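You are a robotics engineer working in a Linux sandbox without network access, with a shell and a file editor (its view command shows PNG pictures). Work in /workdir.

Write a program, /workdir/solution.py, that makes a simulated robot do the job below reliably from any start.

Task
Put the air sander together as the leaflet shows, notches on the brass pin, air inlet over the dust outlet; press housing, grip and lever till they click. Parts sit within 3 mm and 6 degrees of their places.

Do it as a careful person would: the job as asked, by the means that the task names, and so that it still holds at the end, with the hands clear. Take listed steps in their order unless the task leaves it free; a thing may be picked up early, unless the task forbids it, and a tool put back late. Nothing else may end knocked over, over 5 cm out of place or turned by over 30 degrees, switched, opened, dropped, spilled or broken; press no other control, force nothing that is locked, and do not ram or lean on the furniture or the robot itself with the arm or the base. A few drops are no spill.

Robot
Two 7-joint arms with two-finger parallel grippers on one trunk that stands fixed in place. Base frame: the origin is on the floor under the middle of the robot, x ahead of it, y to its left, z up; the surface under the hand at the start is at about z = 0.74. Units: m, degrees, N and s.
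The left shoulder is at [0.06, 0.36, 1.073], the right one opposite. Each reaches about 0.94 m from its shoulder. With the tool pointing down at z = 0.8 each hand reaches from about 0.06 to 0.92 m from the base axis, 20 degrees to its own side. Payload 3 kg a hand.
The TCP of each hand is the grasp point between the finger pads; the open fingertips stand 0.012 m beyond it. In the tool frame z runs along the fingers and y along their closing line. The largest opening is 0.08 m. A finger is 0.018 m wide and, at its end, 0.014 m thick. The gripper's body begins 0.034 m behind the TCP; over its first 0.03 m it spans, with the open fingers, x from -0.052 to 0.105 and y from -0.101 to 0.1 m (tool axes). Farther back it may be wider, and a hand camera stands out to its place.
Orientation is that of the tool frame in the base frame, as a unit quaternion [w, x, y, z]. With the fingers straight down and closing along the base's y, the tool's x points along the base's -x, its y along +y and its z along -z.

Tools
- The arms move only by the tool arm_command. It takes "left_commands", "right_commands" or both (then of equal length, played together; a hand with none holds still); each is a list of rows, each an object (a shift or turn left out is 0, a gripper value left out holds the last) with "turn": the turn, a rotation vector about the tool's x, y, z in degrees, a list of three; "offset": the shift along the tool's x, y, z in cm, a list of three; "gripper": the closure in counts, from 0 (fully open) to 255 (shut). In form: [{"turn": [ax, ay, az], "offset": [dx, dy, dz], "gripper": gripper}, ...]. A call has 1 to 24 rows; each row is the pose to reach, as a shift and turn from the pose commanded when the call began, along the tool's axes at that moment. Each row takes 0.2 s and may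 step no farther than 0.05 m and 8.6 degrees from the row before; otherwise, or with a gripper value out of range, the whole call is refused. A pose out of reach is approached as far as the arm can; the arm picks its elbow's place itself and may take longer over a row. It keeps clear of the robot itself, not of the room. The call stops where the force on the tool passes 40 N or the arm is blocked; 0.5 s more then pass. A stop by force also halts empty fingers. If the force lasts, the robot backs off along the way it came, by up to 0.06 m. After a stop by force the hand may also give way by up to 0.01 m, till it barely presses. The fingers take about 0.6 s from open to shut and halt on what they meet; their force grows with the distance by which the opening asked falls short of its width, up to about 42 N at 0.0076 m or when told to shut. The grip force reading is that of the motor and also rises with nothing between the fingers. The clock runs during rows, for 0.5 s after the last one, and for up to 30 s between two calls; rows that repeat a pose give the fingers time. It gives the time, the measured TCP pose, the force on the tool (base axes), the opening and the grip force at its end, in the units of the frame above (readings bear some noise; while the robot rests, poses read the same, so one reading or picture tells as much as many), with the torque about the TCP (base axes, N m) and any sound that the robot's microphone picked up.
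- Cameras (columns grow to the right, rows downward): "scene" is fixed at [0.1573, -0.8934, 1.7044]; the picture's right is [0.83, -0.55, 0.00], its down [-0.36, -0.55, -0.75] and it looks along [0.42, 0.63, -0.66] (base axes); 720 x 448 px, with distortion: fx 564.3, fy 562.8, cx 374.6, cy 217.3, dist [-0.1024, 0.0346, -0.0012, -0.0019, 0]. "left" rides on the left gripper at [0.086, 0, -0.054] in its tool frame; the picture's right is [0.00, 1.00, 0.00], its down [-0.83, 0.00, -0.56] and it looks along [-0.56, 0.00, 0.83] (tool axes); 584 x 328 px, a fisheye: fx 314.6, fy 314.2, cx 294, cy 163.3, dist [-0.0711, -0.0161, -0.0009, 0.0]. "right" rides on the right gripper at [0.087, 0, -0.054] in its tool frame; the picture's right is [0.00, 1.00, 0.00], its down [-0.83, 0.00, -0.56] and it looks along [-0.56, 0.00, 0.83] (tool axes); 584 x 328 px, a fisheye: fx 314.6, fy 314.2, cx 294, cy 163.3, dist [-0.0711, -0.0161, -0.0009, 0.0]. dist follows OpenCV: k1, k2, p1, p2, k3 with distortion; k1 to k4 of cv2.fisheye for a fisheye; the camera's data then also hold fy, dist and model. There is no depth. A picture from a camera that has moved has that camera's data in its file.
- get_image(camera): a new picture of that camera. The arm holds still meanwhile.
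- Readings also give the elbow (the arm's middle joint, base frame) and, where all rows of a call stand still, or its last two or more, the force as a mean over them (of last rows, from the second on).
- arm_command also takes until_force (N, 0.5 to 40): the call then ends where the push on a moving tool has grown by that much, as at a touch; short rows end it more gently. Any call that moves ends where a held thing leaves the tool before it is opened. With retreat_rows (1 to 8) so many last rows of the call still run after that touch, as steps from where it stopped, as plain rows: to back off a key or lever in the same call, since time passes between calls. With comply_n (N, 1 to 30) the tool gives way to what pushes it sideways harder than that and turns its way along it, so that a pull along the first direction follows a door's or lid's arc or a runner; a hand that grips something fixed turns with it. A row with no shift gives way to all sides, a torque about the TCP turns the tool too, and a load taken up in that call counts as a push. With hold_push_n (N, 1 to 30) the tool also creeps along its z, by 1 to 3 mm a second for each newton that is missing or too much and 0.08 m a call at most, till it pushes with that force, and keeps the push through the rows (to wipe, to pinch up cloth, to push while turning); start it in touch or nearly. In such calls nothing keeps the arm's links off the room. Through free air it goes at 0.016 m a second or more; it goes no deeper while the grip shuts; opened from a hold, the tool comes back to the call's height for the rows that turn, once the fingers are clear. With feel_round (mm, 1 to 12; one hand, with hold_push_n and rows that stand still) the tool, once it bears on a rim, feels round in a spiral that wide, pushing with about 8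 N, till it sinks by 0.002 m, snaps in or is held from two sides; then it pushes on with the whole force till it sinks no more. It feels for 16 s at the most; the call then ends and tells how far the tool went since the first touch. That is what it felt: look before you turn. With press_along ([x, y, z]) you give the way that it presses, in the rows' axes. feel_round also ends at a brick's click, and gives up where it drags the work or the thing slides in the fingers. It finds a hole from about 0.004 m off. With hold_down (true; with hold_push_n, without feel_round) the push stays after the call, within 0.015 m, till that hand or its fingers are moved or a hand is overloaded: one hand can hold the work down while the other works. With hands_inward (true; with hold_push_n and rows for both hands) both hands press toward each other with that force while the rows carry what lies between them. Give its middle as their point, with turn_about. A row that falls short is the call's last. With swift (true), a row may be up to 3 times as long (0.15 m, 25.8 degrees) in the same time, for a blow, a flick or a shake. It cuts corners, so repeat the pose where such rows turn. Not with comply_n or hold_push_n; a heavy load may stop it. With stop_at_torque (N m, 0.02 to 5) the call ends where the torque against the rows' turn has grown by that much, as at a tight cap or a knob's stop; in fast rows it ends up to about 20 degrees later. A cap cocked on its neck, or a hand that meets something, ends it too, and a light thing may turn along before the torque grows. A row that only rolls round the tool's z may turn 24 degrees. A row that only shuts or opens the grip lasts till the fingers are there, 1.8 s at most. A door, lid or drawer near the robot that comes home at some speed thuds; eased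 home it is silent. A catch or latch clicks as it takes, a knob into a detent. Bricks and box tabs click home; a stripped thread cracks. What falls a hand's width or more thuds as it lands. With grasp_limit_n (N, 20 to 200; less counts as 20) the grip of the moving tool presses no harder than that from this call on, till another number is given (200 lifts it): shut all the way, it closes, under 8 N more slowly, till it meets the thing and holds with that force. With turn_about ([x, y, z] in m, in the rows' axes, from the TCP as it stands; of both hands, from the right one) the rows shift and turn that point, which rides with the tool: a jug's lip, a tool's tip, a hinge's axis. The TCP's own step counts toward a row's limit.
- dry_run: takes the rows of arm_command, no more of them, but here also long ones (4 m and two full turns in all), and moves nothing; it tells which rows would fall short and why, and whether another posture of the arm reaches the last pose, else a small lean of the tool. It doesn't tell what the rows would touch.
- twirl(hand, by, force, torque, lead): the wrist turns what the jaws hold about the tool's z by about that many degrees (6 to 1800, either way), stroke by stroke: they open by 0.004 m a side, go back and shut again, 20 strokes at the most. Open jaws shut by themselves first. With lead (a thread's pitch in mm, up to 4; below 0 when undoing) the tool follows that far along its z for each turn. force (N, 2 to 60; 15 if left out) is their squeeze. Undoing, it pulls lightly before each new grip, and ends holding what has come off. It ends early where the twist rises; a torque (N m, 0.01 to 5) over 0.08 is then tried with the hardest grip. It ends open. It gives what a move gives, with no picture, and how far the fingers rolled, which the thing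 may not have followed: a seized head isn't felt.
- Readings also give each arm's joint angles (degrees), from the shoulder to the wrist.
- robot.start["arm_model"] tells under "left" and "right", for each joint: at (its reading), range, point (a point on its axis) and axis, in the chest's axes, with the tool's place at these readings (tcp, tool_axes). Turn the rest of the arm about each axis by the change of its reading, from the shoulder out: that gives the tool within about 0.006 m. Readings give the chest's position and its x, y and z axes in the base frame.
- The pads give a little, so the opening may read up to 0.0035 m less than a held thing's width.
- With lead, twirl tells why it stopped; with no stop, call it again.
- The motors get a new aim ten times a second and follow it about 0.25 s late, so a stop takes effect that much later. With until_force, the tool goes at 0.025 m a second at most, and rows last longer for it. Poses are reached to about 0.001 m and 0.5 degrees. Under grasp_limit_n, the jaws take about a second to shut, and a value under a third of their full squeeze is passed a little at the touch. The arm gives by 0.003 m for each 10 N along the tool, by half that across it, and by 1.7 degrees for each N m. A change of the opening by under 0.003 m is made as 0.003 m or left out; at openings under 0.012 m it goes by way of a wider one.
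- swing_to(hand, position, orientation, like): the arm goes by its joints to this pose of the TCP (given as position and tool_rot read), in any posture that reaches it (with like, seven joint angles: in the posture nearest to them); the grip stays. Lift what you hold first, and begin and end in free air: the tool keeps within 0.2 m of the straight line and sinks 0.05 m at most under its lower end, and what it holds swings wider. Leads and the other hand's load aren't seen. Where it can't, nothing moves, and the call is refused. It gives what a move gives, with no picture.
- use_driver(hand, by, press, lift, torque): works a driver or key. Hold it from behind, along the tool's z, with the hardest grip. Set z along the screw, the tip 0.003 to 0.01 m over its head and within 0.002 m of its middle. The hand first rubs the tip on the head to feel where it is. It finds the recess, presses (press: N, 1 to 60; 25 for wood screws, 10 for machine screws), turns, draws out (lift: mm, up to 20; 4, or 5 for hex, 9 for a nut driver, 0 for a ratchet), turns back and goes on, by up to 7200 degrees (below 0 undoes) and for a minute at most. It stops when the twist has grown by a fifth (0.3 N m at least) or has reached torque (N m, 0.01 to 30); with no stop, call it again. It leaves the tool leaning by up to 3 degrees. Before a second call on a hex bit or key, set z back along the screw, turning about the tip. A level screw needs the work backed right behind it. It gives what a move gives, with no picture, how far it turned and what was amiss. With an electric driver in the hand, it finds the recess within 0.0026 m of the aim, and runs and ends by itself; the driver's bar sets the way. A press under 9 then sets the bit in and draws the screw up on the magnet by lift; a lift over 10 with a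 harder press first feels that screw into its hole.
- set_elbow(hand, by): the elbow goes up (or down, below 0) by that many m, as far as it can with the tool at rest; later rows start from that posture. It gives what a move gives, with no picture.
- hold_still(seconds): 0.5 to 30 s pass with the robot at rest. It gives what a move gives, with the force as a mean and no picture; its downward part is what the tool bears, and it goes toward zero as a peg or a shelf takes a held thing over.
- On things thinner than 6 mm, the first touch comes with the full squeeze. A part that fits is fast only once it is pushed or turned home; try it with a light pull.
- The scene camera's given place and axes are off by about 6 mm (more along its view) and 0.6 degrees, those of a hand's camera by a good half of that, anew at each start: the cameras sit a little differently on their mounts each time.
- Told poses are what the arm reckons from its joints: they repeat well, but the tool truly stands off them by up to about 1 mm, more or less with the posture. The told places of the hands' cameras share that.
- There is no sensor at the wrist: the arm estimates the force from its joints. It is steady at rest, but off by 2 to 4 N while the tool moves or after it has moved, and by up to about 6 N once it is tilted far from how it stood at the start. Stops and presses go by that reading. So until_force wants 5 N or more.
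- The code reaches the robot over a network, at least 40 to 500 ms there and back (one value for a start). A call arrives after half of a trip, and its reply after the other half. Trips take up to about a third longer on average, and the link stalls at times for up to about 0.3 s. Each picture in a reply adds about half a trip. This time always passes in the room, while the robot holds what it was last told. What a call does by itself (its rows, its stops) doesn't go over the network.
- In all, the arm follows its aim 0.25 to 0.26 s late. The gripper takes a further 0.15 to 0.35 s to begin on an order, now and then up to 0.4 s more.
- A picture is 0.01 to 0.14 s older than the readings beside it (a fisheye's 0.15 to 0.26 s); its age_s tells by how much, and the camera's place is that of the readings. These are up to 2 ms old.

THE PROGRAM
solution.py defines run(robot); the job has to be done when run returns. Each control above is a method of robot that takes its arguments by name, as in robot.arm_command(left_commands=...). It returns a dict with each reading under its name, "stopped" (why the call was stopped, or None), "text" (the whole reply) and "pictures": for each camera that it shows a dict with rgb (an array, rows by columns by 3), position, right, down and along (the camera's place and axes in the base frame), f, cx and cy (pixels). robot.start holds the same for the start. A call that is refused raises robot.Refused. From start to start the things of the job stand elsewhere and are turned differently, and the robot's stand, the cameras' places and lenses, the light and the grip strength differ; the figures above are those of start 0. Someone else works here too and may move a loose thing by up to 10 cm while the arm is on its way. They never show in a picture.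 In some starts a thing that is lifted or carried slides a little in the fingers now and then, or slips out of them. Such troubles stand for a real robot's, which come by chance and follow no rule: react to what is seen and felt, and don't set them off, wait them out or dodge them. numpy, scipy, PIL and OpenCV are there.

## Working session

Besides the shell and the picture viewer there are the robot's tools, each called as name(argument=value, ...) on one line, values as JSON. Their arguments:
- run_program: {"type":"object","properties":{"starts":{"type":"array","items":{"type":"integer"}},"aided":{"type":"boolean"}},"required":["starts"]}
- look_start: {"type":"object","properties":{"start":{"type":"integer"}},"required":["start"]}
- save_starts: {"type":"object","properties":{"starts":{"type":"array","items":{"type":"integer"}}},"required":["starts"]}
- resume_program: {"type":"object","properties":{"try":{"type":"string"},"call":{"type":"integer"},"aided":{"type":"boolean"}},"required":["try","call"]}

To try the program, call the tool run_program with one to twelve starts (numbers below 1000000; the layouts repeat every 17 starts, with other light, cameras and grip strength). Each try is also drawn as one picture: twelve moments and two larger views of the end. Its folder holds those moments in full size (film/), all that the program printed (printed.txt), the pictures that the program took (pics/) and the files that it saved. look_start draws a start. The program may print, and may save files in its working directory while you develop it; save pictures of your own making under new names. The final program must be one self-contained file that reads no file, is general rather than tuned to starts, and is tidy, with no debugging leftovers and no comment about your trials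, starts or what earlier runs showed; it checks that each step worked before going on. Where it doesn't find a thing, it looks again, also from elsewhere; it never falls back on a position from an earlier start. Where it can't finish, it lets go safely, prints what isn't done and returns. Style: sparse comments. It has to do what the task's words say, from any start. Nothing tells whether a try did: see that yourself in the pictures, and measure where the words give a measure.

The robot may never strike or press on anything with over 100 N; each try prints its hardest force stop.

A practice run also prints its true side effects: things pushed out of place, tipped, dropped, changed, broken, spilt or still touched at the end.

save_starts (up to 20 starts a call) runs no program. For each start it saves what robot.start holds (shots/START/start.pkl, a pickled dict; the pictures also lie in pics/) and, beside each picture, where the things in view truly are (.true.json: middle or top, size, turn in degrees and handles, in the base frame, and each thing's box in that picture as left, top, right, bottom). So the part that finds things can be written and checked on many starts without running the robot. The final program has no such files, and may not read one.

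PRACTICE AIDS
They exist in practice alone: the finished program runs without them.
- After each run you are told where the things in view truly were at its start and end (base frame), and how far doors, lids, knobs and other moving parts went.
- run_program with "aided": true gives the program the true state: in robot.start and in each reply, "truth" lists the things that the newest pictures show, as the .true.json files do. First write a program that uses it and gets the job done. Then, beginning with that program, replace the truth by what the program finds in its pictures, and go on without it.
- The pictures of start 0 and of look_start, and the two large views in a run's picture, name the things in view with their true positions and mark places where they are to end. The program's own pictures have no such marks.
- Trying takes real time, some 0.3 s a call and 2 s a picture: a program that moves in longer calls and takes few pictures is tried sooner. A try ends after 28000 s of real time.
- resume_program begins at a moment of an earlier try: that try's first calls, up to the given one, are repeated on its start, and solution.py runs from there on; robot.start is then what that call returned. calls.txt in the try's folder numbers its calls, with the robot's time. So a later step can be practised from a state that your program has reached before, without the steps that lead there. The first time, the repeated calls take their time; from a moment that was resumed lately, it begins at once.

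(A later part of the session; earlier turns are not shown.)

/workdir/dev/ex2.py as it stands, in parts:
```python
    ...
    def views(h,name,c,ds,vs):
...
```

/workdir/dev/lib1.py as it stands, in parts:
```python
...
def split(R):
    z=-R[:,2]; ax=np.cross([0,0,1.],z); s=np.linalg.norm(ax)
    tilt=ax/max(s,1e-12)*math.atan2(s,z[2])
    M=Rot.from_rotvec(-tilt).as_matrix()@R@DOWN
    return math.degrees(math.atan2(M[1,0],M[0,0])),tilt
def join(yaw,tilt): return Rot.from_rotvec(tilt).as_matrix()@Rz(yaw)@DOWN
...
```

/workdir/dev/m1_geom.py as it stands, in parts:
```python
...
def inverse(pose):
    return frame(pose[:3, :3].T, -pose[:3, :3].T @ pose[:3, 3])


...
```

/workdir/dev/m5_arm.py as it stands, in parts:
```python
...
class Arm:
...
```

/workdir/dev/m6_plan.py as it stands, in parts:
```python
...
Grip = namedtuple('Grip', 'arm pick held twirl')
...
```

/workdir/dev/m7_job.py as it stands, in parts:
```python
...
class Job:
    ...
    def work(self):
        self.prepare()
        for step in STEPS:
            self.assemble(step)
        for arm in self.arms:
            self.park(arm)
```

```bash
cd /workdir/dev; cat m7_job.py; cat tail_dev.py dv.py pics.py calls.py sv.py p1.py
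```

```text
# ---------------------------------------------------------------- the job

class Thing:
    def __init__(self, kind, pose):
        self.kind = kind
        self.pose = pose


class Job:
    def __init__(self, robot):
        self.robot = robot
        self.arms = [Arm(robot, side) for side in HANDS]
        self.loose = []
        self.base = None
        self.stack = []
        self.furniture = np.zeros((0, 3))
        self.spots = np.zeros((0, 2))

    # ------------------------------------------------------------ getting about

    def stack_solids(self, base=None):
        base = self.base if base is None else base
        return [solid for kind, seat in self.stack for solid in solids_of(kind, base @ seat)]

    def obstacles(self, without=(), sander=True):
        solids = [solid for thing in self.loose if thing not in without for solid in solids_of(thing.kind, thing.pose)]
        if sander and self.base is not None:
            solids += solids_of('base', self.base) + self.stack_solids()
        return np.vstack([self.furniture, *solids])

    def park(self, arm):
        if apart(arm.aim, RESTS[arm.side]) > 10 * MM:
            self.cross(arm, RESTS[arm.side])

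    def cross(self, arm, target):
        """Lifts the hand to cruising height and takes it over to the target, round the leaflet."""
        if arm.aim[2, 3] < CRUISE - MM:
            if arm.aim[2, 3] < TABLE + 0.08:
                arm.move(arm.aim @ shift(z=40 * MM))
            arm.move(raised(arm.aim, (CRUISE - arm.aim[2, 3]) / MM))
        target = raised(target, max(0.0, CRUISE - target[2, 3]) / MM)
        if min(clearance(pose, 80, self.furniture) for pose in arm.line(target, 30)) < 20:
            nearest = min(arm.aim[0, 3], target[0, 3], 0.72) - 0.1
            for end in (arm.aim, target):
                arm.swing(shift(nearest - end[0, 3]) @ end)
        arm.swing(target)

    def travel(self, arm, target, opening=None):
        for other in self.arms:
            if other is not arm:
                self.park(other)
        if apart(arm.aim, target) > 12 * MM or angle_between(arm.aim, target) > 12:
            self.cross(arm, target)
        arm.move(target, opening=opening)

    def viewpoints(self, point, height, arms=None):
        """Hand poses that show a point from about this height, as (cost, arm, pose), the best first."""
        points, options = self.obstacles(), []
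        for arm, yaw, back in itertools.product(arms or self.arms, range(0, 360, 30), (0, 50, 100)):
            ahead = 0.68 * (height + 54) - 86 + back
            pose = shift(*point[:3]) @ turn(yaw) @ shift(-ahead * MM, 0, height * MM)
            cost = strain(arm.side, pose)
            if cost < math.inf:
                cost += crowding(clearance(pose, 80, points) - 10) + back / 25 + abs(wrap(yaw)) / 90
                options.append((cost + 2 * (apart(arm.aim, RESTS[arm.side]) < 10 * MM), arm, pose))
        return sorted((option for option in options if option[0] < math.inf), key=lambda option: option[0])

    # ------------------------------------------------------------ looking

    def survey(self, extra=0.0):
        """Looks over the whole bench and notes where everything is."""
        views = []
        for arm, spots in zip(self.arms[::-1], (((0.62, -0.28), (0.38, -0.25)),
                                                ((0.38, 0.28), (0.38, 0.0), (0.62, 0.0), (0.62, 0.3)))):
            for x, y in spots:
                self.travel(arm, shift(x + 0.04 * np.sin(extra), y + 0.06 * np.sin(2 * extra), TABLE + 0.3), 80)
                views.append(arm.look())
        hidden = self.stack_solids()
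        found = merge([sighting for view in views for sighting in detect(view)])
        bases = [pose for kind, pose, _ in found if kind == 'base']
        if bases and (self.base is None or apart(bases[0], self.base) > 10 * MM):
            self.base = bases[0]
        self.loose = []
        for kind, pose, trust in found:
            room = COUNTS[kind] - sum(thing.kind == kind for thing in self.loose) - sum(k == kind for k, _ in self.stack)
            if kind != 'base' and room > 0 and trust > 0.25 and not self.on_sander(pose):
                self.loose.append(Thing(kind, pose))
        return views

    def on_sander(self, pose):
        return self.base is not None and apart(pose, self.base) < 60 * MM

    def map_bench(self, views):
        solids = [solid for thing in self.loose for solid in solids_of(thing.kind, thing.pose)]
        self.furniture, self.spots = furniture(views, solids + solids_of('base', self.base) + self.stack_solids())

    def update(self, view, hidden=()):
        """Brings the places of the loose things up to date with a view."""
        for kind, pose, trust in merge(detect(view, hidden=hidden)):
            if kind == 'base':
                if apart(pose, self.base) > 8 * MM and trust > 0.3:
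                    self.base = pose
                continue
            if trust < 0.3 or self.on_sander(pose):
                continue
            known = sorted((thing for thing in self.loose if thing.kind == kind), key=lambda thing: apart(thing.pose, pose))
            if known and apart(known[0].pose, pose) < 8 * MM:
                continue
            gone = [thing for thing in known if apart(thing.pose, pose) < 0.15 and self.vacated(view, thing, hidden)]
            if gone:
                gone[0].pose = pose
            elif len(known) + sum(k == kind for k, _ in self.stack) < COUNTS[kind]:
                self.loose.append(Thing(kind, pose))
            elif COUNTS[kind] == 1 and known and trust > 0.6:
                known[0].pose = pose

    def vacated(self, view, thing, hidden=()):
        pixels = view.project(carry(thing.pose, ring(1, HEIGHTS[thing.kind])))
        return in_mask(view.unhidden(hidden, view.clear), pixels).all() and settle(thing.kind, thing.pose, view)[1] < 0.45

    def calibrate(self, arm):
        """Finds how the camera sits on the hand, and the bench's height, from views all round the base."""
        views, poses = [], []
        middle = shift(*place_of(self.base)) @ turn(easy_yaw(arm.side, raised(self.base, 130)))
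        for yaw, ahead, up, pitch in ((0, 0, 210, 0), (-120, 0, 135, 0), (-60, 0, 135, 0), (-40, -40, 150, -25),
                                      (0, 0, 135, 0), (40, 30, 150, 20), (60, -40, 150, -25), (120, 0, 135, 0)):
            pose = middle @ turn(yaw) @ shift(ahead * MM, 0, up * MM) @ turn(0, pitch)
            if reaches(arm.side, pose) and clearance(pose, 80, self.obstacles()) > 15:
                self.travel(arm, pose) if not views else arm.swing(pose)
                arm.move(pose)
                views.append(arm.look())
                guess = sweep(views[-1], bare_base_edges, self.base, 12, step=2)
                found, share = fit(bare_base_edges, guess, views[-1:], (5, 5, 5, 1, 1, 0))
                if share < 0.5:
                    raise Trouble('the base is not where it was')
                poses.append(found)
        if len(views) < 4:
            raise Trouble('there is no room to look at the base')
        yaws = range(0, 360, 3)
        yaw = yaws[np.argmax([sum(contrast(view, pointer_edges, pose @ turn(yaw))[0] for view, pose in zip(views, poses))
                              for yaw in yaws])]
        base, share = calibrate_camera(views, [pose @ turn(yaw) for pose in poses], self.base @ turn(yaw))
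        if share < 0.7:
            arm.mounting[:] = 0
            raise Trouble('the views of the base do not agree')
        arm.set_height_error(base[2, 3] - TABLE)
        self.base = on_table('base', base[:2, 3], heading(base))

    def locate_base(self, view, hidden=()):
        """Refines the base's pose from a view; tells whether it is where it was thought to be."""
        pose, share = fit(base_edges, self.base, [view], (3, 3, 0, 0, 0, 1), (6, 3, 2), [*hidden, *self.stack_solids()])
        if share > 0.7:
            self.base = pose
        return share > 0.7

    def find_base(self, arm):
        """Looks for the base from above and from several sides, after it has moved."""
        carried = solids_of(*arm.load) if arm.load else []
        tried = []
        for _ in range(6):
            options = [pose for _, _, pose in self.viewpoints(place_of(self.base), 240, [arm])
                       if all(angle_between(pose, old) > 50 or apart(pose, old) > 0.06 for old in tried)]
            if not options:
                break
            tried.append(options[0])
            self.travel(arm, options[0])
            view = arm.look()
            hidden = [carry(view.hand, solid) for solid in carried]
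            found = merge(detect(view, ('base',), hidden))
            if found:
                self.base = found[0][1]
                if self.locate_base(view, hidden) and contrast(view, outlet_edges, self.base, hidden=hidden)[0] > 0.6:
                    return
        raise Trouble('the base cannot be found')

    def inspect(self, kind, thing=None):
        """Finds a part of this kind and looks closely till its turn is certain."""
        for attempt in range(7):
            if thing not in self.loose:
                if not any(other.kind == kind for other in self.loose):
                    self.survey(attempt + 1)
                choices = [other for other in self.loose if other.kind == kind]
                if not choices:
                    continue
                thing, tried = min(choices, key=lambda other: other.pose[0, 3] - 0.2 * other.pose[1, 3]), []
            elif attempt == 0:
                tried = []
            options = [(arm, pose) for _, arm, pose in self.viewpoints(place_of(thing.pose), 110 + HEIGHTS[kind])
                       if all(angle_between(pose, old) > 50 for old in tried)]
            if not options or len(tried) > 2:
                self.loose.remove(thing)
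                continue
            arm, pose = options[0]
            tried.append(pose)
            self.travel(arm, pose, 80)
            view = arm.look()
            self.update(view)
            pose, share = settle(kind, thing.pose, view, 6, kind != 'vane')
            if share > 0.7:
                thing.pose = pose
                if kind not in ('plate', 'cylinder') or find_notch(view, pose, HEIGHTS[kind])[1] > 0.15:
                    return thing
            elif self.vacated(view, thing):
                self.scan_round(thing)
        raise Trouble(f'no {kind} can be found')

    def scan_round(self, thing):
        """Looks from higher up for a thing that has left its place."""
        place = place_of(thing.pose)
        self.loose.remove(thing)
        for _, arm, pose in self.viewpoints(place, 290)[:1]:
            self.travel(arm, pose, 80)
            self.update(arm.look())

    # ------------------------------------------------------------ planning

    def best_grip(self, thing, ways, seat=None, without=()):
        hold = HOLDS[thing.kind]
        points = self.obstacles((thing, *without))
        points = points[np.linalg.norm(points[:, :2] - thing.pose[:2, 3], axis=1) < 0.22]
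        if thing.kind == 'vane':
            points = points[(points[:, 2] > TABLE + 35 * MM) | (np.linalg.norm(points[:, :2] - thing.pose[:2, 3], axis=1) > 0.06)]
        gaps, best = {}, (math.inf, None)
        for (cost, pick, held, twirl), arm in itertools.product(ways, self.arms):
            hand = thing.pose @ pick
            cost += strain(arm.side, hand) + 1.5 * (apart(arm.aim, RESTS[arm.side]) < 10 * MM)
            if seat is not None:
                placing = self.base @ seat @ turn(twirl) @ inverse(held)
                cost += strain(arm.side, placing)
            if cost < best[0]:
                if pick.tobytes() not in gaps:
                    gaps[pick.tobytes()] = clearance(hand, hold.wide, points) if lowest_corner(hand) > TABLE + 15 * MM else 0
                cost += crowding(gaps[pick.tobytes()])
            if cost < best[0] and seat is not None:
                cost += crowding(clearance(placing, hold.wide, self.furniture))
            if cost < best[0]:
                best = (cost, Grip(arm, pick, held, twirl))
        return best[1]

    def make_way(self, thing, step):
        """Moves the part, or what is in its way, to where the hand has room."""
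        shifting = list(grips_to_shift(thing.kind)) if thing.kind != 'vane' else []
        grip = self.best_grip(thing, shifting)
        if grip is None:
            others = sorted((other for other in self.loose if other is not thing and other.kind != 'vane'),
                            key=lambda other: apart(other.pose, thing.pose) - HEIGHTS[other.kind] * MM)
            blockers = [other for other in others[:3] if self.best_grip(thing, shifting, without=(other,))
                        or self.best_grip(thing, grips_to_fit(step), step.seat, (other,))]
            if not blockers:
                raise Trouble(f'the {step.name} cannot be reached')
            thing = self.inspect(blockers[0].kind, blockers[0])
            grip = self.best_grip(thing, grips_to_shift(thing.kind))
            if grip is None:
                raise Trouble(f'the {thing.kind} cannot be moved out of the way')
        self.pick(thing, grip)
        self.put_aside(grip.arm)

    # ------------------------------------------------------------ handling

    def pick(self, thing, grip):
        arm, hold = grip.arm, HOLDS[thing.kind]
        self.travel(arm, thing.pose @ grip.pick @ shift(z=55 * MM), hold.wide)
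        view = arm.look()
        pose, share = settle(thing.kind, thing.pose, view, 3)
        if share < 0.6 or apart(pose, thing.pose) > 5 * MM:
            raise Trouble(f'the {thing.kind} has moved')
        thing.pose = pose
        hand = pose @ grip.pick
        arm.move(hand @ shift(z=26 * MM))
        arm.home_in(hand @ shift(z=20 * MM), (0.4, 0.4))
        if arm.lower(hand, 2.5) > 1.5:
            raise Trouble(f'the hand met something on its way to the {thing.kind}')
        held = inverse(arm.pose) @ hand @ grip.held
        held[1, 3] = grip.held[1, 3]
        arm.set_opening(hold.tight)
        if abs(arm.opening / MM - hold.width) > (1.0 if thing.kind == 'vane' else 3.0):
            arm.set_opening(hold.wide)
            raise Trouble(f'the fingers missed the {thing.kind}')
        self.loose.remove(thing)
        arm.load = (thing.kind, held)
        arm.move(arm.aim @ shift(z=40 * MM), 8)
        self.check_hold(arm, arm.look())

    def check_hold(self, arm, view):
        kind, held = arm.load
        if arm.opening / MM < HOLDS[kind].width - (1.0 if kind == 'vane' else 4.0):
            raise Trouble(f'the {kind} has slipped out')
        sigma = {'vane': (0.3, 0.5, 0.3, 0, 0, 0), 'grip': (1, 0, 0, 0, 0, 0)}.get(kind, (2, 1, 0.3, 0.3, 0.3, 2))
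        pose, share = fit(EDGES[kind], held, [view], sigma, (4, 3, 2), held=True)
        arm.load = (kind, pose)

    def put_aside(self, arm):
        """Sets what the hand holds down on open mat."""
        kind, held = arm.load
< truncated lines 296-314 >
...2), 1.5, until_force=6)
        self.let_go(arm)
        self.loose.append(Thing(kind, best[1]))

    def let_go(self, arm):
        kind, _ = arm.load
        arm.load = None
        arm.set_opening(14 if kind == 'vane' else HOLDS[kind].width + 14)
        arm.move(arm.aim @ shift(z=55 * MM), 10)

    def aim_point(self, arm, step, twirl):
        """Where the held part has to go, from a view taken just above the sander."""
        for _ in range(3):
            above = raised(self.base @ step.seat @ turn(twirl) @ inverse(arm.load[1]), step.entry + 45)
            if not reaches(arm.side, above):
                raise Trouble('the seat is out of reach')
            self.travel(arm, above)
            view = arm.look()
            self.check_hold(arm, view)
            hidden = solids_of(step.kind, view.hand @ arm.load[1])
            if self.locate_base(view, hidden):
                break
            self.find_base(arm)
        else:
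            raise Trouble('the base does not stay put')
        seat = step.seat
        carrier = {'vane': 'rotor', 'grip': 'housing', 'lever': 'housing'}.get(step.kind)
        if carrier:
            nominal = next(other.seat for other in STEPS if other.kind == carrier)
            seat = self.refit(carrier, view, hidden) @ inverse(nominal) @ seat
        return self.base @ seat @ turn(twirl)

    def refit(self, kind, view, hidden=()):
        """Measures a fitted part anew; gives its pose in the base's frame."""
        index = max(k for k, entry in enumerate(self.stack) if entry[0] == kind)
        if kind == 'rotor':
            hidden = [*hidden, *solids_of('base', self.base)[2:]]
        pose, share = fit(EDGES[kind], self.base @ self.stack[index][1], [view], (1, 1, 0, 0, 0, 3), (4, 3, 2), hidden)
        if share < 0.5:
            raise Trouble(f'the {kind} is not to be seen in its place')
        self.stack[index] = (kind, inverse(self.base) @ pose)
        return self.stack[index][1]

    def insert(self, arm, step, twirl):
        goal = self.aim_point(arm, step, twirl)
        held = arm.load[1]
        tolerance = {'vane': (0.5, 0.12), 'lever': (0.2, 0.2)}.get(step.kind, (0.25, 0.25))
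        if step.kind == 'vane':
            offsets = [(0, y) for y in (0, 0.35, -0.35, 0.7, -0.7, 1.05, -1.05)]
        else:
            offsets = [(0, 0)] + [(r * math.cos(a), r * math.sin(a)) for r in (0.6, 1.2) for a in np.arange(6) * math.pi / 3 + r]
        arm.clicked = False
        arm.move(raised(goal @ inverse(held), step.entry + 9))
        for x, y in offsets:
            hand = goal @ shift(x * MM, y * MM) @ inverse(held)
            arm.home_in(raised(hand, step.entry + 2), tolerance)
            left = arm.lower(raised(hand, step.release), 1.0 if step.entry < 30 else 1.5) + step.release
            if step.kind == 'bearing' and left > 1:
                left = arm.lower(raised(hand, -7), 1.0, 22) - 7
            if left < {'housing': 5, 'grip': 10, 'lever': 4.5}.get(step.kind, step.release + 2.5):
                break
            arm.move(raised(arm.aim, step.entry + 4 - left), 4)
        else:
            raise Trouble(f'the {step.name} does not go in')
        self.let_go(arm)

    def press(self, arm, step):
        """Presses a part with the shut fingers till it clicks."""
        top = raised(frame(turn(heading(arm.aim))[:3, :3], place_of(self.base @ step.seat)), HEIGHTS[step.kind] + 12)
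        arm.move(raised(top, 25), opening=0)
        left = arm.lower(raised(top, -4), 1.5, 6) - 4
        if left > 6:
            raise Trouble(f'the {step.name} stands too high')
        for force in (18, 28, 36):
            if arm.clicked and left < 1.5:
                break
            left = arm.lower(raised(top, -14), 1.0, force) - 14
        arm.move(raised(top, 45), 10, 80)
        if not arm.clicked:
            raise Trouble(f'the {step.name} did not click')

    def check_seat(self, arm, step):
        view = arm.look()
        self.stack.append((step.kind, step.seat))
        if not self.locate_base(view):
            self.find_base(arm)
        if step.kind == 'vane':
            return
        hidden = solids_of('base', self.base)[2:] if step.kind not in CLICKING else []
        pose, share = fit(EDGES[step.kind], self.base @ step.seat, [view], (0.5, 0.5, 4, 0, 0, 3), hidden=hidden)

    def assemble(self, step):
        thing = None
        for _ in range(4):
            thing = self.inspect(step.kind, thing)
            grip = self.best_grip(thing, grips_to_fit(step), step.seat)
            if grip:
                break
            self.make_way(thing, step)
        else:
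            raise Trouble(f'the {step.name} cannot be reached')
        self.pick(thing, grip)
        self.insert(grip.arm, step, grip.twirl)
        if step.kind in CLICKING:
            self.press(grip.arm, step)
        self.check_seat(grip.arm, step)

    def prepare(self):
        views = self.survey()
        if self.base is None:
            raise Trouble('the base cannot be found')
        self.map_bench(views)
        for arm in self.arms:
            self.calibrate(arm)
        self.map_bench(views)

    def work(self):
        self.prepare()
        for step in STEPS:
            self.assemble(step)
        for arm in self.arms:
            self.park(arm)


# ================= development wrapper
import pickle, time, os, traceback
np.set_printoptions(suppress=True, linewidth=200, precision=2)
def show(p):
    e=Rotation.from_matrix(p[:3,:3]).as_euler('ZYX',degrees=True)
    return f'[{p[0,3]*1e3:.2f} {p[1,3]*1e3:.2f} {p[2,3]*1e3:.2f} | {e[0]:.1f} {e[1]:.1f} {e[2]:.1f}]'
class Spy:
    def __init__(s,robot):
        s.r=robot;s.start=robot.start;s.Refused=robot.Refused;s.log=[];s.n=0;s.last={k:v for k,v in robot.start.items() if k not in('pictures','truth','arm_model')};s.tag=''
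    def __getattr__(s,name):
        f=getattr(s.r,name)
        def g(**k):
            o=f(**k);s.n+=1
            if name=='get_image':
                s.log.append(dict(kind='pic',n=s.n,tag=s.tag,cam=k['camera'],pic=o['pictures'][k['camera']],truth=o.get('truth'),state=s.last))
            else:
                s.last={a:b for a,b in o.items() if a not in('pictures','truth')}
                s.log.append(dict(kind=name,n=s.n,tag=s.tag,args=k,reply=s.last))
            return o
        return g
    def save(s): pickle.dump(s.log,open('log.pkl','wb'))
import pickle,sys,os,json
sys.path.insert(0,'/workdir/dev')
for m in ('m1_geom','m2_view','m3_parts','m4_find','m5_arm','m6_plan','m7_job'):
    if os.path.exists(f'/workdir/dev/{m}.py'): exec(compile(open(f'/workdir/dev/{m}.py').read(),m+'.py','exec'))
from scipy.optimize import least_squares
np.set_printoptions(suppress=True,linewidth=200,precision=2)
def oldcal(x):
    return np.r_[(DOWN@MOUNT)[:3,:3].T@x[:3],x[3:6]]
def loadv(run,start):
    L=pickle.load(open(f'/workdir/runs/{run}/log.pkl','rb'));V=[]
    cal={h:oldcal(np.load(f'/workdir/dev/cal_005_start{start}_{h}.npy')) for h in HANDS}
    for l in L:
        h=l['cam']
        v=View(l['pic'],l['state'][h+'_position'],l['state'][h+'_opening'],cal[h]);v.tag=l['tag'];v.side=h;v.state=l['state'];V.append(v)
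    return V
def overlay(v,items,z=3,size=None,hidden=(),label=None,g=.75):
    pts=[];allp=[]
    mask=v.unhidden(hidden,v.clear)
    for shape,pose in items:
        e,p,n=lay_over(v,shape,pose,mask)
        if len(e):
            f,w=trace(v,e,p,n,2);pts.append((p,f,w,n));allp.append(p)
    c=(np.vstack(allp).min(0)+np.vstack(allp).max(0))/2 if allp else np.array([292,164.])
    W,H=size or (480,400)
    if z is None: z=min(5,min(W/(np.ptp(np.vstack(allp)[:,0])+24),H/(np.ptp(np.vstack(allp)[:,1])+24))) if allp else 1
    M=np.array([[-z,0,W/2+z*c[0]],[0,-z,H/2+z*c[1]]])
    im=255*(v.image.clip(0,255)/255)**g;im=im*np.where(mask,1,.6)[...,None]
    im=cv2.warpAffine(im[...,::-1].astype(np.uint8),M,(W,H),flags=cv2.INTER_CUBIC)
    for p,f,w,n in pts:
        for a,b,ww,nn in zip(p,f,w,n):
            q=M@np.r_[a,1];ok=ww>.25 and abs((b-a)@nn)<1.2
            cv2.circle(im,(int(q[0]*16),int(q[1]*16)),18,(0,255,255) if ok else (255,0,255),-1,cv2.LINE_AA,4)
    if label: cv2.putText(im,label,(3,13),0,.45,(255,255,255),1)
    return im
def sheet(T,cols=4,out='/workdir/dev/a.png'):
    T=list(T)
    while len(T)%cols: T.append(np.zeros_like(T[0]))
    cv2.imwrite(out,np.vstack([np.hstack(T[i:i+cols]) for i in range(0,len(T),cols)]))
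def show(p): 
    e=Rotation.from_matrix(p[:3,:3]).as_euler('ZYX',degrees=True)
    return f'[{p[0,3]*1e3:.2f} {p[1,3]*1e3:.2f} {p[2,3]*1e3:.2f} | {e[0]:.1f} {e[1]:.1f} {e[2]:.1f}]'
def dimfit(make,dims,groups,sig=2.,reaches=(8,5,3,3,2,2,2),psig=(5,5,.3,0,0,5)):
    """make(dims)->shape ; groups: list of (pose, views[,hidden]); joint fit of dims and poses"""
    names=list(dims);d0=np.array([dims[n] for n in names],float);d=d0.copy()
    X=np.zeros((len(groups),6));ps=np.r_[np.array(psig[:3])*MM,np.radians(psig[3:])]
    for reach in reaches:
        sh=make(dict(zip(names,d)));J=[];R=[];Wt=[]
        shs=[make(dict(zip(names,d+.05*np.eye(len(d))[k]))) for k in range(len(d))]
        for gi,g in enumerate(groups):
            P=g[0]@nudge(X[gi])
            for v in g[1]:
                mask=v.unhidden(g[2],v.clear) if len(g)>2 else v.clear
                e,p,n=lay_over(v,sh,P,mask)
                if not len(e): continue
                f,w=trace(v,e,p,n,reach);r=((p-f)*n).sum(1);j=np.zeros((len(e),len(d)+X.size))
                for k,s2 in enumerate(shs):
                    e2,p2,n2=lay_over(v,s2,P,mask)
                    i=np.linalg.norm(p[:,None]-p2,axis=2).argmin(1)
                    j[:,k]=np.clip(((p2[i]-p)*n2[i]).sum(1)/.05,-8,8)*(np.linalg.norm(p2[i]-p,axis=1)<4)*((n2[i]*n).sum(1)>.95)
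                for k in range(6):
                    j[:,len(d)+6*gi+k]=((v.project(carry(g[0]@nudge(X[gi]+1e-5*np.eye(6)[k]),e[:,:3]))-p)*n).sum(1)/1e-5
                J.append(j);R.append(r);Wt.append(w)
        J=np.vstack(J);R=np.concatenate(R);Wt=np.concatenate(Wt)
        pull=np.r_[np.full(len(d),1/sig**2),np.tile(1/np.maximum(ps,1e-9)**2,len(groups))];x=np.r_[d-d0,X.ravel()];dx=np.zeros(len(x))
        for it in range(5):
            w=Wt/(1+((R+J@dx)/max(.5,reach/4))**2)
            dx=-np.linalg.solve(J.T@(J*w[:,None])+np.diag(pull),J.T@(w*R)+pull*x)
        d+=dx[:len(d)];X+=dx[len(d):].reshape(-1,6)
    print({n:round(float(a),2) for n,a in zip(names,d)},'med',np.median(abs(R)).round(2))
    P=[g[0]@nudge(x) for g,x in zip(groups,X)]
    for p in P: print('  ',show(p))
    return make(dict(zip(names,d))),P
import sys
from dv import *
def logviews(run,cals=None):
    L=pickle.load(open(f'/workdir/runs/{run}/log.pkl','rb'));V={}
    for l in L:
        if l['kind']=='pic':
            h=l['cam'];m=l.get('mounting',np.zeros(6)) if cals is None else cals[h]
            v=View(l['pic'],l['state'][h+'_position'],l['state'][h+'_opening'],m);v.tag=l['tag'];v.side=h;v.n=l['n'];v.truth=l.get('truth');V[l['n']]=v
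    return V
def crop(v,z=2,size=(320,300),centre=None,g=.75):
    c=np.array(centre if centre is not None else (294,185.));W,H=size
    M=np.array([[-z,0,W/2+z*c[0]],[0,-z,H/2+z*c[1]]])
    im=cv2.warpAffine((255*(v.image.clip(0,255)/255)**g)[...,::-1].astype(np.uint8),M,(W,H),flags=cv2.INTER_CUBIC)
    cv2.putText(im,f'{v.n} {v.tag}',(3,13),0,.45,(255,255,0),1);return im
if __name__=='__main__':
    V=logviews(sys.argv[1]);sel=sys.argv[2].split(',');z=float(sys.argv[3]) if len(sys.argv)>3 else 1.6
    vs=[v for n,v in V.items() if any((s.isdigit() and int(s)==n) or (not s.isdigit() and s in v.tag) for s in sel)]
    sheet([crop(v,z) for v in vs[:20]],5)
import sys
from dv import *
L=pickle.load(open(f'/workdir/runs/{sys.argv[1]}/log.pkl','rb'));a,b=int(sys.argv[2]),int(sys.argv[3])
for l in L:
    if a<=l['n']<=b:
        if l['kind']=='pic': print(l['n'],'pic',l['cam'],l['tag']);continue
        k=l['args'];h=k.get('hand') or ('left' if 'left_commands' in k else 'right');r=l['reply'];w,x,y,z=r[h+'_tool_rot']
        P=frame(Rotation.from_quat([x,y,z,w]).as_matrix(),r[h+'_position'])@DOWN
        ex=[t for t in r['text'].split('\n') if not t.startswith(('left_','right_','clock','chest')) and 'joints allow' not in t]
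        print(l['n'],l['kind'][:5],h[0],r['clock'],show(P),r[h+'_force'],r[h+'_opening'],r[h+'_joint angles'] if len(sys.argv)>4 else '',{x:y for x,y in k.items() if 'commands' not in x and l['kind']!='swing_to'} or '',*ex)
import glob
from pics import *
src=open('/workdir/dev/ex6.py').read();exec(src[:src.index('def calibrate')])
def survey_of(s):
    run=glob.glob(f'/workdir/runs/01[12]_start{s}')[0].split('/')[-1]
    V=list(logviews(run).values());L=pickle.load(open(f'/workdir/runs/{run}/log.pkl','rb'))
    T={}
    for t in L[-1]['truth']+[t for v in V for t in v.truth]:
        if not any(k[0]==t['name'] and np.linalg.norm(np.subtract(k[1],t['centre']))<.005 for k in T): T[(t['name'],tuple(t['centre']))]=t
    return V,list(T.values())
if __name__=='__main__':
    T=[]
    for s in (37,48):
        V,tr=survey_of(s)
        T+=[cv2.resize(v.image.clip(0,255).astype(np.uint8)[::-1,::-1,::-1],None,fx=.9,fy=.9,interpolation=cv2.INTER_AREA) for v in V]
    sheet(T,3)
    for s in range(34,51):
        V,tr=survey_of(s);W=true_poses(tr);lf=[t for t in tr if t['name']=='leaflet']
        line=f'{s} '
        if lf:
            L=shift(*lf[0]['centre'][:2],.74)@turn(lf[0]['yaw']+90);line+=f"{lf[0]['centre'][:2]} {lf[0]['yaw']} "
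            def rel(p): q=inverse(L)@p;return f'({-q[0,3]*1e3-96.5:.0f},{q[1,3]*1e3:.0f})'
            for k,v in sorted(W.items()):
                r=''.join(rel(p) for p in v if abs((inverse(L)@p)[1,3])<.32 and -(inverse(L)@p)[0,3]-.0965<.12)
                if r: line+=' '+k[:3]+r
        print(line)
from sv import *
import time
class Fake:
    start=pickle.load(open('/workdir/shots/0/start.pkl','rb'))
for s in range(34,51):
    V,tr=survey_of(s);W=true_poses(tr);J=Job(Fake())
    for a in J.arms: a.aim=RESTS[a.side]
    J.base=W['base'][0];J.loose=[Thing(k,on_table(k,p[:2,3],heading(p))) for k,v in W.items() if k!='base' for p in v];J.map_bench(V);t=time.time()
    line=f'{s} spots {len(J.spots)}'
    for st in STEPS:
        th=min([x for x in J.loose if x.kind==st.kind],key=lambda o:o.pose[0,3]-.2*o.pose[1,3])
        g=J.best_grip(th,grips_to_fit(st),st.seat)
        if g: line+=f' {st.kind[:2]}{g.arm.side[0].upper()}'+(f'{lean(th.pose@g.pick):.0f}' if st.kind=='vane' else '')
        else:
            g=J.best_grip(th,grips_to_shift(st.kind)) if st.kind!='vane' else None
            if g: line+=f' *{st.kind}:shift{lean(th.pose@g.pick):.0f}*'
            else:
                b=[o.kind for o in J.loose if o is not th and o.kind!='vane' and J.best_grip(th,grips_to_fit(st),st.seat,(o,))];line+=f' *{st.kind}:blocked{b}*'
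        if not J.viewpoints(place_of(th.pose),110+HEIGHTS[st.kind]): line+='(noview)'
        J.loose.remove(th);J.stack.append((st.kind,st.seat))
    print(line,f'{time.time()-t:.1f}s')
```

```bash
cd /workdir/dev; sed -n 285,320p m7_job.py; cat ex6.py; ls /workdir/runs /workdir; nproc
```

```text
    def check_hold(self, arm, view):
        kind, held = arm.load
        if arm.opening / MM < HOLDS[kind].width - (1.0 if kind == 'vane' else 4.0):
            raise Trouble(f'the {kind} has slipped out')
        sigma = {'vane': (0.3, 0.5, 0.3, 0, 0, 0), 'grip': (1, 0, 0, 0, 0, 0)}.get(kind, (2, 1, 0.3, 0.3, 0.3, 2))
        pose, share = fit(EDGES[kind], held, [view], sigma, (4, 3, 2), held=True)
        arm.load = (kind, pose)

    def put_aside(self, arm):
        """Sets what the hand holds down on open mat."""
        kind, held = arm.load
        points, best = self.obstacles(), (math.inf, None)
        tall = points[points[:, 2] > TABLE + 40 * MM]
        for spot in self.spots:
            room = np.linalg.norm(points[:, :2] - spot, axis=1).min() / MM - (70 if kind in ('housing', 'lever') else 30)
            far = min(np.linalg.norm((points if kind == 'housing' else tall)[:, :2] - spot, axis=1).min() / MM, 200)
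            if room < 25:
                continue
            for yaw in range(0, 360, 45):
                pose = on_table(kind, spot, yaw)
                hand = pose @ inverse(held)
                cost = (strain(arm.side, hand) + (200 - far) / 15 + max(0, 70 - room) / 15 + apart(hand, arm.aim) / 0.15
                        + 20 * max(0, np.linalg.norm(spot - SHOULDERS[arm.side][:2]) - 0.65) + 30 * max(0, 0.42 - spot[0]))
                if cost < best[0] and clearance(hand, 80, points) > 20:
                    best = (cost, pose)
        if best[1] is None:
            raise Trouble(f'there is no room to put the {kind} down')
        hand = best[1] @ inverse(held)
        self.travel(arm, raised(hand, 20))
        arm.glide(raised(hand, -2), 1.5, until_force=6)
        self.let_go(arm)
        self.loose.append(Thing(kind, best[1]))

    def let_go(self, arm):
        kind, _ = arm.load
        arm.load = None
NAMES={'sander base':'base','end plate':'plate','motor cylinder':'cylinder','slotted rotor':'rotor','rotor vane':'vane','ball bearing':'bearing','sander housing':'housing','palm grip':'grip','throttle lever':'lever'}
def true_poses(truth):
    out={}
    for t in truth:
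        k=NAMES.get(t['name'])
        if not k: continue
        p=shift(t['centre'][0],t['centre'][1],.746 if k=='vane' else .74)@turn(t['yaw'])
        if k=='base': p=p@shift(-.0115)
        if k=='housing': p=p@shift(-.0285)
        if k=='lever': p=p@shift(.028,0,.002)@turn(0,-14)
        out.setdefault(k,[]).append(p)
    return out
def calibrate(arm,base):
    middle=easy_yaw(arm.side,raised(base,130))
    views=[]
    for yaw,z,dx,pitch in ((-120,135,0,0),(-60,220,20,0),(-40,145,-40,-25),(0,135,0,0),(40,145,30,20),(60,135,0,0),(120,135,0,0)):
        p=shift(*place_of(base))@turn(middle+yaw)@shift(dx*MM,0,z*MM)@turn(0,pitch)
        if reaches(arm.side,p):
            arm.travel(p,.87);views.append(arm.look())
    own=[fit(bare_base_edges,sweep(v,bare_base_edges,base,12,step=2),[v],(5,5,5,1,1,5))[0] for v in views]
    x=np.zeros(12);sigma=np.r_[[4*MM]*3,np.radians([.5]*3),10*MM,10*MM,3*MM,0,0,.1]
    for rnd in range(3):
        marks=[]
        for v,p in zip(views,own):
            e,px,n=lay_over(v,bare_base_edges,p if rnd==0 else base@nudge(x[6:]),v.clear)
            marks.append((v,e[:,:3],n,*trace(v,e,px,n,2)))
        def misses(x):
            arm.mounting[:]=x[:6]
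            return np.concatenate([((v.project(carry(base@nudge(x[6:]),P))-f)*n).sum(1) for v,P,n,f,w in marks])
        w=np.concatenate([m[4] for m in marks])
        for sc in ((20,3,.5) if rnd==0 else (.5,)): x=solve(misses,x,sigma,w,sc)
        r=misses(x)
    print('cal',arm.side,x[:3]*1000,np.degrees(x[3:6]),np.median(abs(r)),show(base@nudge(x[6:])))
    return base@nudge(x[6:])
def solids(kind,pose): return [carry(pose,s) for s in SOLIDS[kind]]
def run(robot):
    spy=Spy(robot)
    try: work(spy)
    except Exception: traceback.print_exc(file=__import__('sys').stdout)
    spy.save()
def work(R):
    W=true_poses(R.start['truth']);A={s:Arm(R,s) for s in HANDS}
    for s in HANDS: A[s].swing(RESTS[s])
    base=W['base'][0];B={}
    for s in ('right','left'):
        R.tag='cal';B[s]=calibrate(A[s],base);A[s].travel(RESTS[s],1.)
    stack=[]
    def txt(): return R.last['text'][:400]
    def hidden(b): return [x for k,p in stack for x in solids(k,b@p)]
    def do(side,kind,pose,goals,grasps,wide,tight,entry,drop,tol=(.3,.3)):
        arm=A[side];other=A['left' if side=='right' else 'right']
        if apart(other.aim,RESTS[other.side])>.01: other.travel(RESTS[other.side],1.)
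        b=B[side]
        opts=[(max(abs(twist(side,pose@g)),abs(twist(side,b@goal@g))),i,j) for i,g in enumerate(grasps) for j,goal in enumerate(goals) if ok(kind,goal@g)]
        _,i,j=min(opts);g=grasps[i];goal=goals[j]
        print('==',kind,'call',R.n,'twist',_,show(g))
        R.tag=kind+' hover';arm.travel(raised(pose@g,55),.93,wide);v=arm.look()
        shape=standing_vane_edges if kind=='vane' else EDGES[kind]
        p2,s=fit(shape,sweep(v,shape,pose,3),[v],(3,3,0,0,0,5) if kind!='lever' else (3,3,.5,0,.5,5),reaches=(4,3,2,2));print(' at',show(inverse(pose)@p2),round(s,2));pose=p2
        arm.move(raised(pose@g,25));arm.home_in(raised(pose@g,20),(.4,.4));print(' short',arm.lower(20,2.5))
        held=inverse(arm.pose)@pose
        arm.set_opening(tight);print(' open',arm.opening,R.last[side+'_finger_force'],arm.force)
        arm.move(raised(arm.aim,40),10);R.tag=kind+' lifted';v=arm.look()
        held[1,3]=0
        sig=(2,1,.5,.5,.5,3) if kind!='vane' else (.3,.5,.3,0,0,0)
        h2,s=fit(EDGES[kind],held,[v],sig,held=True,reaches=(4,3,2,2));print(' held',show(held),show(h2),round(s,2));held=h2
        R.tag=kind+' over';arm.travel(raised(b@goal@inverse(held),entry+45),.95);v=arm.look()
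        h2,s=fit(EDGES[kind],held,[v],sig,held=True,reaches=(4,3,2,2));print(' held2',show(h2),round(s,2));held=h2
        hid=hidden(b)+solids(kind,v.hand@held)
        b2,s=fit(base_edges,b,[v],(3,3,0,0,0,1),hidden=hid);print(' base',show(inverse(b)@b2),round(s,2));b=B[side]=b2
        target=b@goal
        if kind in('vane','grip','lever'):
            ref='rotor' if kind=='vane' else 'housing';k=[q[0] for q in stack].index(ref)
            r,s=fit(EDGES[ref],b@stack[k][1],[v],(1,1,0,0,0,2),hidden=solids(kind,v.hand@held)+solids('base',b)[2:]*(kind=='vane'),reaches=(3,2,2));print(' ref',show(inverse(b)@r),round(s,2))
            target=r@inverse(stack[k][1])@goal
        arm.move(raised(target@inverse(held),entry+8))
        n=R.n;arm.home_in(raised(target@inverse(held),entry+2),tol);print(' aimed',R.n-n,show(inverse(target)@arm.pose@held))
        R.tag=kind+' entry';v=arm.look()
        if kind=='vane':
            r2,s=fit(EDGES[ref],r,[v],(1,1,0,0,0,2),hidden=solids(kind,v.hand@held)+solids('base',b)[2:],reaches=(3,2,2));print(' ref2',show(inverse(b)@r2),round(s,2),show(inverse(r2@inverse(stack[k][1])@goal)@v.hand@held))
        R.tag=kind+' down'
        short=arm.lower(entry+2-drop,1. if entry-drop<25 else 1.5);print(' down short',round(short,2),show(inverse(target)@arm.pose@held),arm.force,R.last['stopped'])
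        arm.look()
        if short>2 and kind not in('housing','grip','lever'):
            arm.send([arm.aim]*4,hold_push_n=8,feel_round=3);print(' felt',show(inverse(target)@arm.pose@held),txt())
        arm.set_opening(wide if kind=='vane' else min(80,arm.opening/MM+12))
        arm.move(raised(arm.aim,55),10);R.tag=kind+' done';v=arm.look()
        b2,s=fit(base_edges,b,[v],(3,3,0,0,0,1),hidden=hidden(b)+solids(kind,target));print(' base after',show(inverse(b)@b2),round(s,2));b=B[side]=b2
        if kind!='vane':
            p,s=fit(EDGES[kind],b@goal,[v],(.5,.5,4,0,0,3),hidden=solids('base',b)[2:]*(kind in('plate','rotor','cylinder','bearing')));print(' sits',show(inverse(b@goal)@p),round(s,2))
            stack.append((kind,goal@turn(heading(inverse(b@goal)@p))))
        if kind in('housing','grip','lever'):
            top={'housing':65,'grip':18,'lever':22}[kind]
            p=frame(turn(heading(arm.aim))[:3,:3],place_of(b@goal)+[0,0,(top+12)*MM])
            arm.move(raised(p,20),opening=0);R.tag=kind+' press'
            for f in (6,15,30):
                arm.lower(22 if f==6 else 14,1.,f);print(' press',f,(arm.pose[2,3]-p[2,3])*1000,arm.force,R.last['stopped'],arm.clicked);print(txt())
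            arm.clicked=False
            arm.move(raised(p,50),10,80);R.tag=kind+' pressed';v=arm.look()
            p,s=fit(EDGES[kind],b@goal,[v],(.5,.5,4,0,0,3));print(' sits',show(inverse(b@goal)@p),round(s,2))
    def ok(kind,hand):
        return kind not in('plate','rotor','cylinder','bearing') or abs(wrap(heading(hand),180))<41
    def around(z,yaws=range(0,360,10)): return [shift(z=z*MM)@turn(y) for y in yaws]
    do('left','plate',W['plate'][0],[shift(z=.04)],around(15),70,0,57,11)
    do('left','rotor',W['rotor'][0],[shift(z=.05)@turn(y) for y in SLOT_YAWS],around(25),56,0,47,-.5)
    do('left','cylinder',W['cylinder'][0],[shift(-.0002,0,.05)],around(25),70,0,36,-.5)
    rot=stack[1][1]@turn(-round(heading(stack[1][1])/72)*72);stack[1]=('rotor',rot)
    for pose,y in zip(W['vane'],SLOT_YAWS):
        goals=[rot@turn(y)@shift(.0125)]
        gs=[];
        do('right','vane',pose if True else pose,goals,[shift(.003,0,.031)@turn(f) for f in (0,180)],18,0,26,17.5,(.5,.12))
    do('left','plate',W['plate'][1],[shift(z=.076)],around(15),70,0,21,-.5)
    do('left','bearing',W['bearing'][0],around(86),around(14,range(0,360,20)),46,0,11,-.5)
    do('right','housing',W['housing'][0],[shift(z=.04)],around(50,[0,180,20,-20,160,200]),80,0,57,-3)
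    do('left','grip',W['grip'][0],around(92,range(0,360,30)),around(15,range(0,360,30)),80,55,14,-3)
    do('right','lever',W['lever'][0],[shift(.0493,0,.095)],[shift(-.004,0,.0245)@turn(f) for f in (0,180)],44,0,14,-3,(.2,.2))
    for s in HANDS: A[s].travel(RESTS[s],1.)
/workdir:
dev
pics
runs
shots
solution.py
start0

/workdir/runs:
002_start1
003_start0
004_start0
005_start0
005_start3
005_start9
006_start3
007_start20
007_start3
009_start0
010_start0
011_start34
011_start35
011_start36
011_start37
011_start38
011_start39
011_start40
011_start41
011_start42
012_start43
012_start44
012_start45
012_start46
012_start47
012_start48
012_start49
012_start50
2
```

View /workdir/start0/pics/000_scene.png

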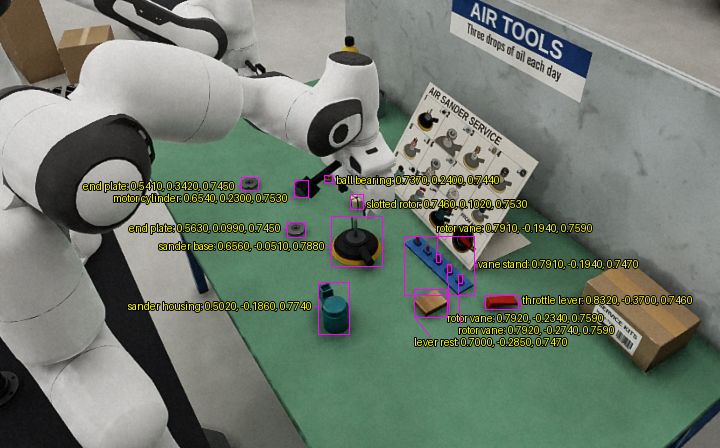

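```bash
cd /workdir/dev; cat > tail_dev.py <<'EOF'


# ================= development wrapper
import pickle, time, os, traceback, sys, functools
np.set_printoptions(suppress=True, linewidth=200, precision=2)
def show(p):
    e=Rotation.from_matrix(p[:3,:3]).as_euler('ZYX',degrees=True)
    return f'[{p[0,3]*1e3:.2f} {p[1,3]*1e3:.2f} {p[2,3]*1e3:.2f} | {e[0]:.1f} {e[1]:.1f} {e[2]:.1f}]'
SPY=[None];JOB=[None];DEPTH=[];TRACE=[]
def note(*a):
    TRACE.append(f'{SPY[0].n:4d} '+' '*len(DEPTH)+' '.join(str(x) for x in a))
def brief(x):
    if isinstance(x,np.ndarray): return show(x) if x.shape==(4,4) else str(x) if x.size<8 else 'arr'
    if isinstance(x,Arm): return x.side
    if isinstance(x,Step): return x.name
    if isinstance(x,Thing): return x.kind+show(x.pose)
    if isinstance(x,Grip): return f'Grip({x.arm.side} {show(x.pick)} {x.twirl})'
    if isinstance(x,View): return f'view{getattr(x,"n","")}'
    if isinstance(x,float): return f'{x:.2f}'
    if isinstance(x,(tuple,list)): return '('+' '.join(brief(y) for y in x[:4])+')' if len(x)<5 else f'<{len(x)}>'
    if callable(x): return getattr(x,'__name__','f')
    return str(x)[:40]
class Spy:
    def __init__(s,robot):
        s.r=robot;s.start=robot.start;s.Refused=robot.Refused;s.log=[];s.n=0;s.last={k:v for k,v in robot.start.items() if k not in('pictures','truth','arm_model')}
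    def __getattr__(s,name):
        f=getattr(s.r,name)
        def g(**k):
            o=f(**k);s.n+=1;tag='/'.join(DEPTH[-2:])
            if name=='get_image':
                arm=[a for a in JOB[0].arms if a.side==k['camera']] if JOB[0] else []
                s.log.append(dict(kind='pic',n=s.n,tag=tag,cam=k['camera'],pic=o['pictures'][k['camera']],truth=o.get('truth'),state=s.last,mounting=arm[0].mounting if arm else np.zeros(6),dz=arm[0].height_error if arm else 0,
                                  base=JOB[0].base,stack=list(JOB[0].stack),load=arm[0].load if arm else None,loose=[(t.kind,t.pose) for t in JOB[0].loose]))
            else:
                s.last={a:b for a,b in o.items() if a not in('pictures','truth')}
                s.log.append(dict(kind=name,n=s.n,tag=tag,args=k,reply=s.last))
                heard=re.findall(r'heard:[^\n]*',o['text'])
                if o['stopped'] or heard: note('  !',o['stopped'] or '',*heard)
            return o
        return g
    def save(s):
        pickle.dump(s.log,open('log.pkl','wb'));open('trace.txt','w').write('\n'.join(TRACE)+'\n')
def traced(f,name,method,quiet=False):
    @functools.wraps(f)
    def g(*a,**k):
        args=' '.join(brief(x) for x in a[method:])
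        if not quiet: note('>',name,args)
        DEPTH.append(name)
        try: r=f(*a,**k)
        except Exception as e:
            DEPTH.pop();note('X',name,repr(e));raise
        DEPTH.pop()
        if r is not None or quiet: note('=',name,args if quiet else '','->',brief(r))
        return r
    return g
for _n,_f in list(vars(Job).items()):
    if callable(_f) and _n not in('__init__','stack_solids','obstacles','park','cross','travel','viewpoints','on_sander','best_grip','spot_for','vacated','pose_of','hidden_by'): setattr(Job,_n,traced(_f,_n,1))
Job.best_grip=traced(Job.best_grip,'best_grip',9,True)
Arm.lower=traced(Arm.lower,'lower',2,True)
_fit=fit
def fit(shape,pose,views,*a,**k):
    p,s=_fit(shape,pose,views,*a,**k)
    if sys._getframe(1).f_code.co_name not in('settle',) : note('  fit',brief(shape),brief(views[0]),'d',show(inverse(pose)@p),f'{s:.2f}')
    return p,s
def _outer(f,name):
    def g(*a,**k):
        r=f(*a,**k)
        if sys._getframe(1).f_code.co_name not in('settle','detect'): note('  ',name,brief(a[0]),'->',brief(r))
        return r
    return g
settle=_outer(settle,'settle');find_notch=_outer(find_notch,'notch')
_look=Arm.look
def look(self):
    v=_look(self);v.n=SPY[0].n;return v
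Arm.look=look
_init=Job.__init__
def init(self,robot):
    _init(self,robot);JOB[0]=self
Job.__init__=init
_run=run
def run(robot):
    SPY[0]=spy=Spy(robot)
    try: _run(spy)
    except Exception: traceback.print_exc(file=sys.stdout)
    print('calls',spy.n,'clock',spy.last['clock'],'troubles',[t.split('Trouble')[-1] for t in TRACE if ' X assemble' in t or ' X prepare' in t]);spy.save()
EOF
cat > m8_run.py <<'EOF'


def run(robot):
    Job(robot).work()
EOF
cat > build.sh <<'EOF'
#!/bin/bash
cd /workdir/dev
cat m1_geom.py m2_view.py m3_parts.py m4_find.py m5_arm.py m6_plan.py m7_job.py m8_run.py > /workdir/solution.py
[ "$1" = final ] || cat tail_dev.py >> /workdir/solution.py
python3 -m py_compile /workdir/solution.py && wc -l /workdir/solution.py; rm -rf /workdir/__pycache__
EOF
chmod +x build.sh; ./build.sh
```

```text
1451 /workdir/solution.py
```

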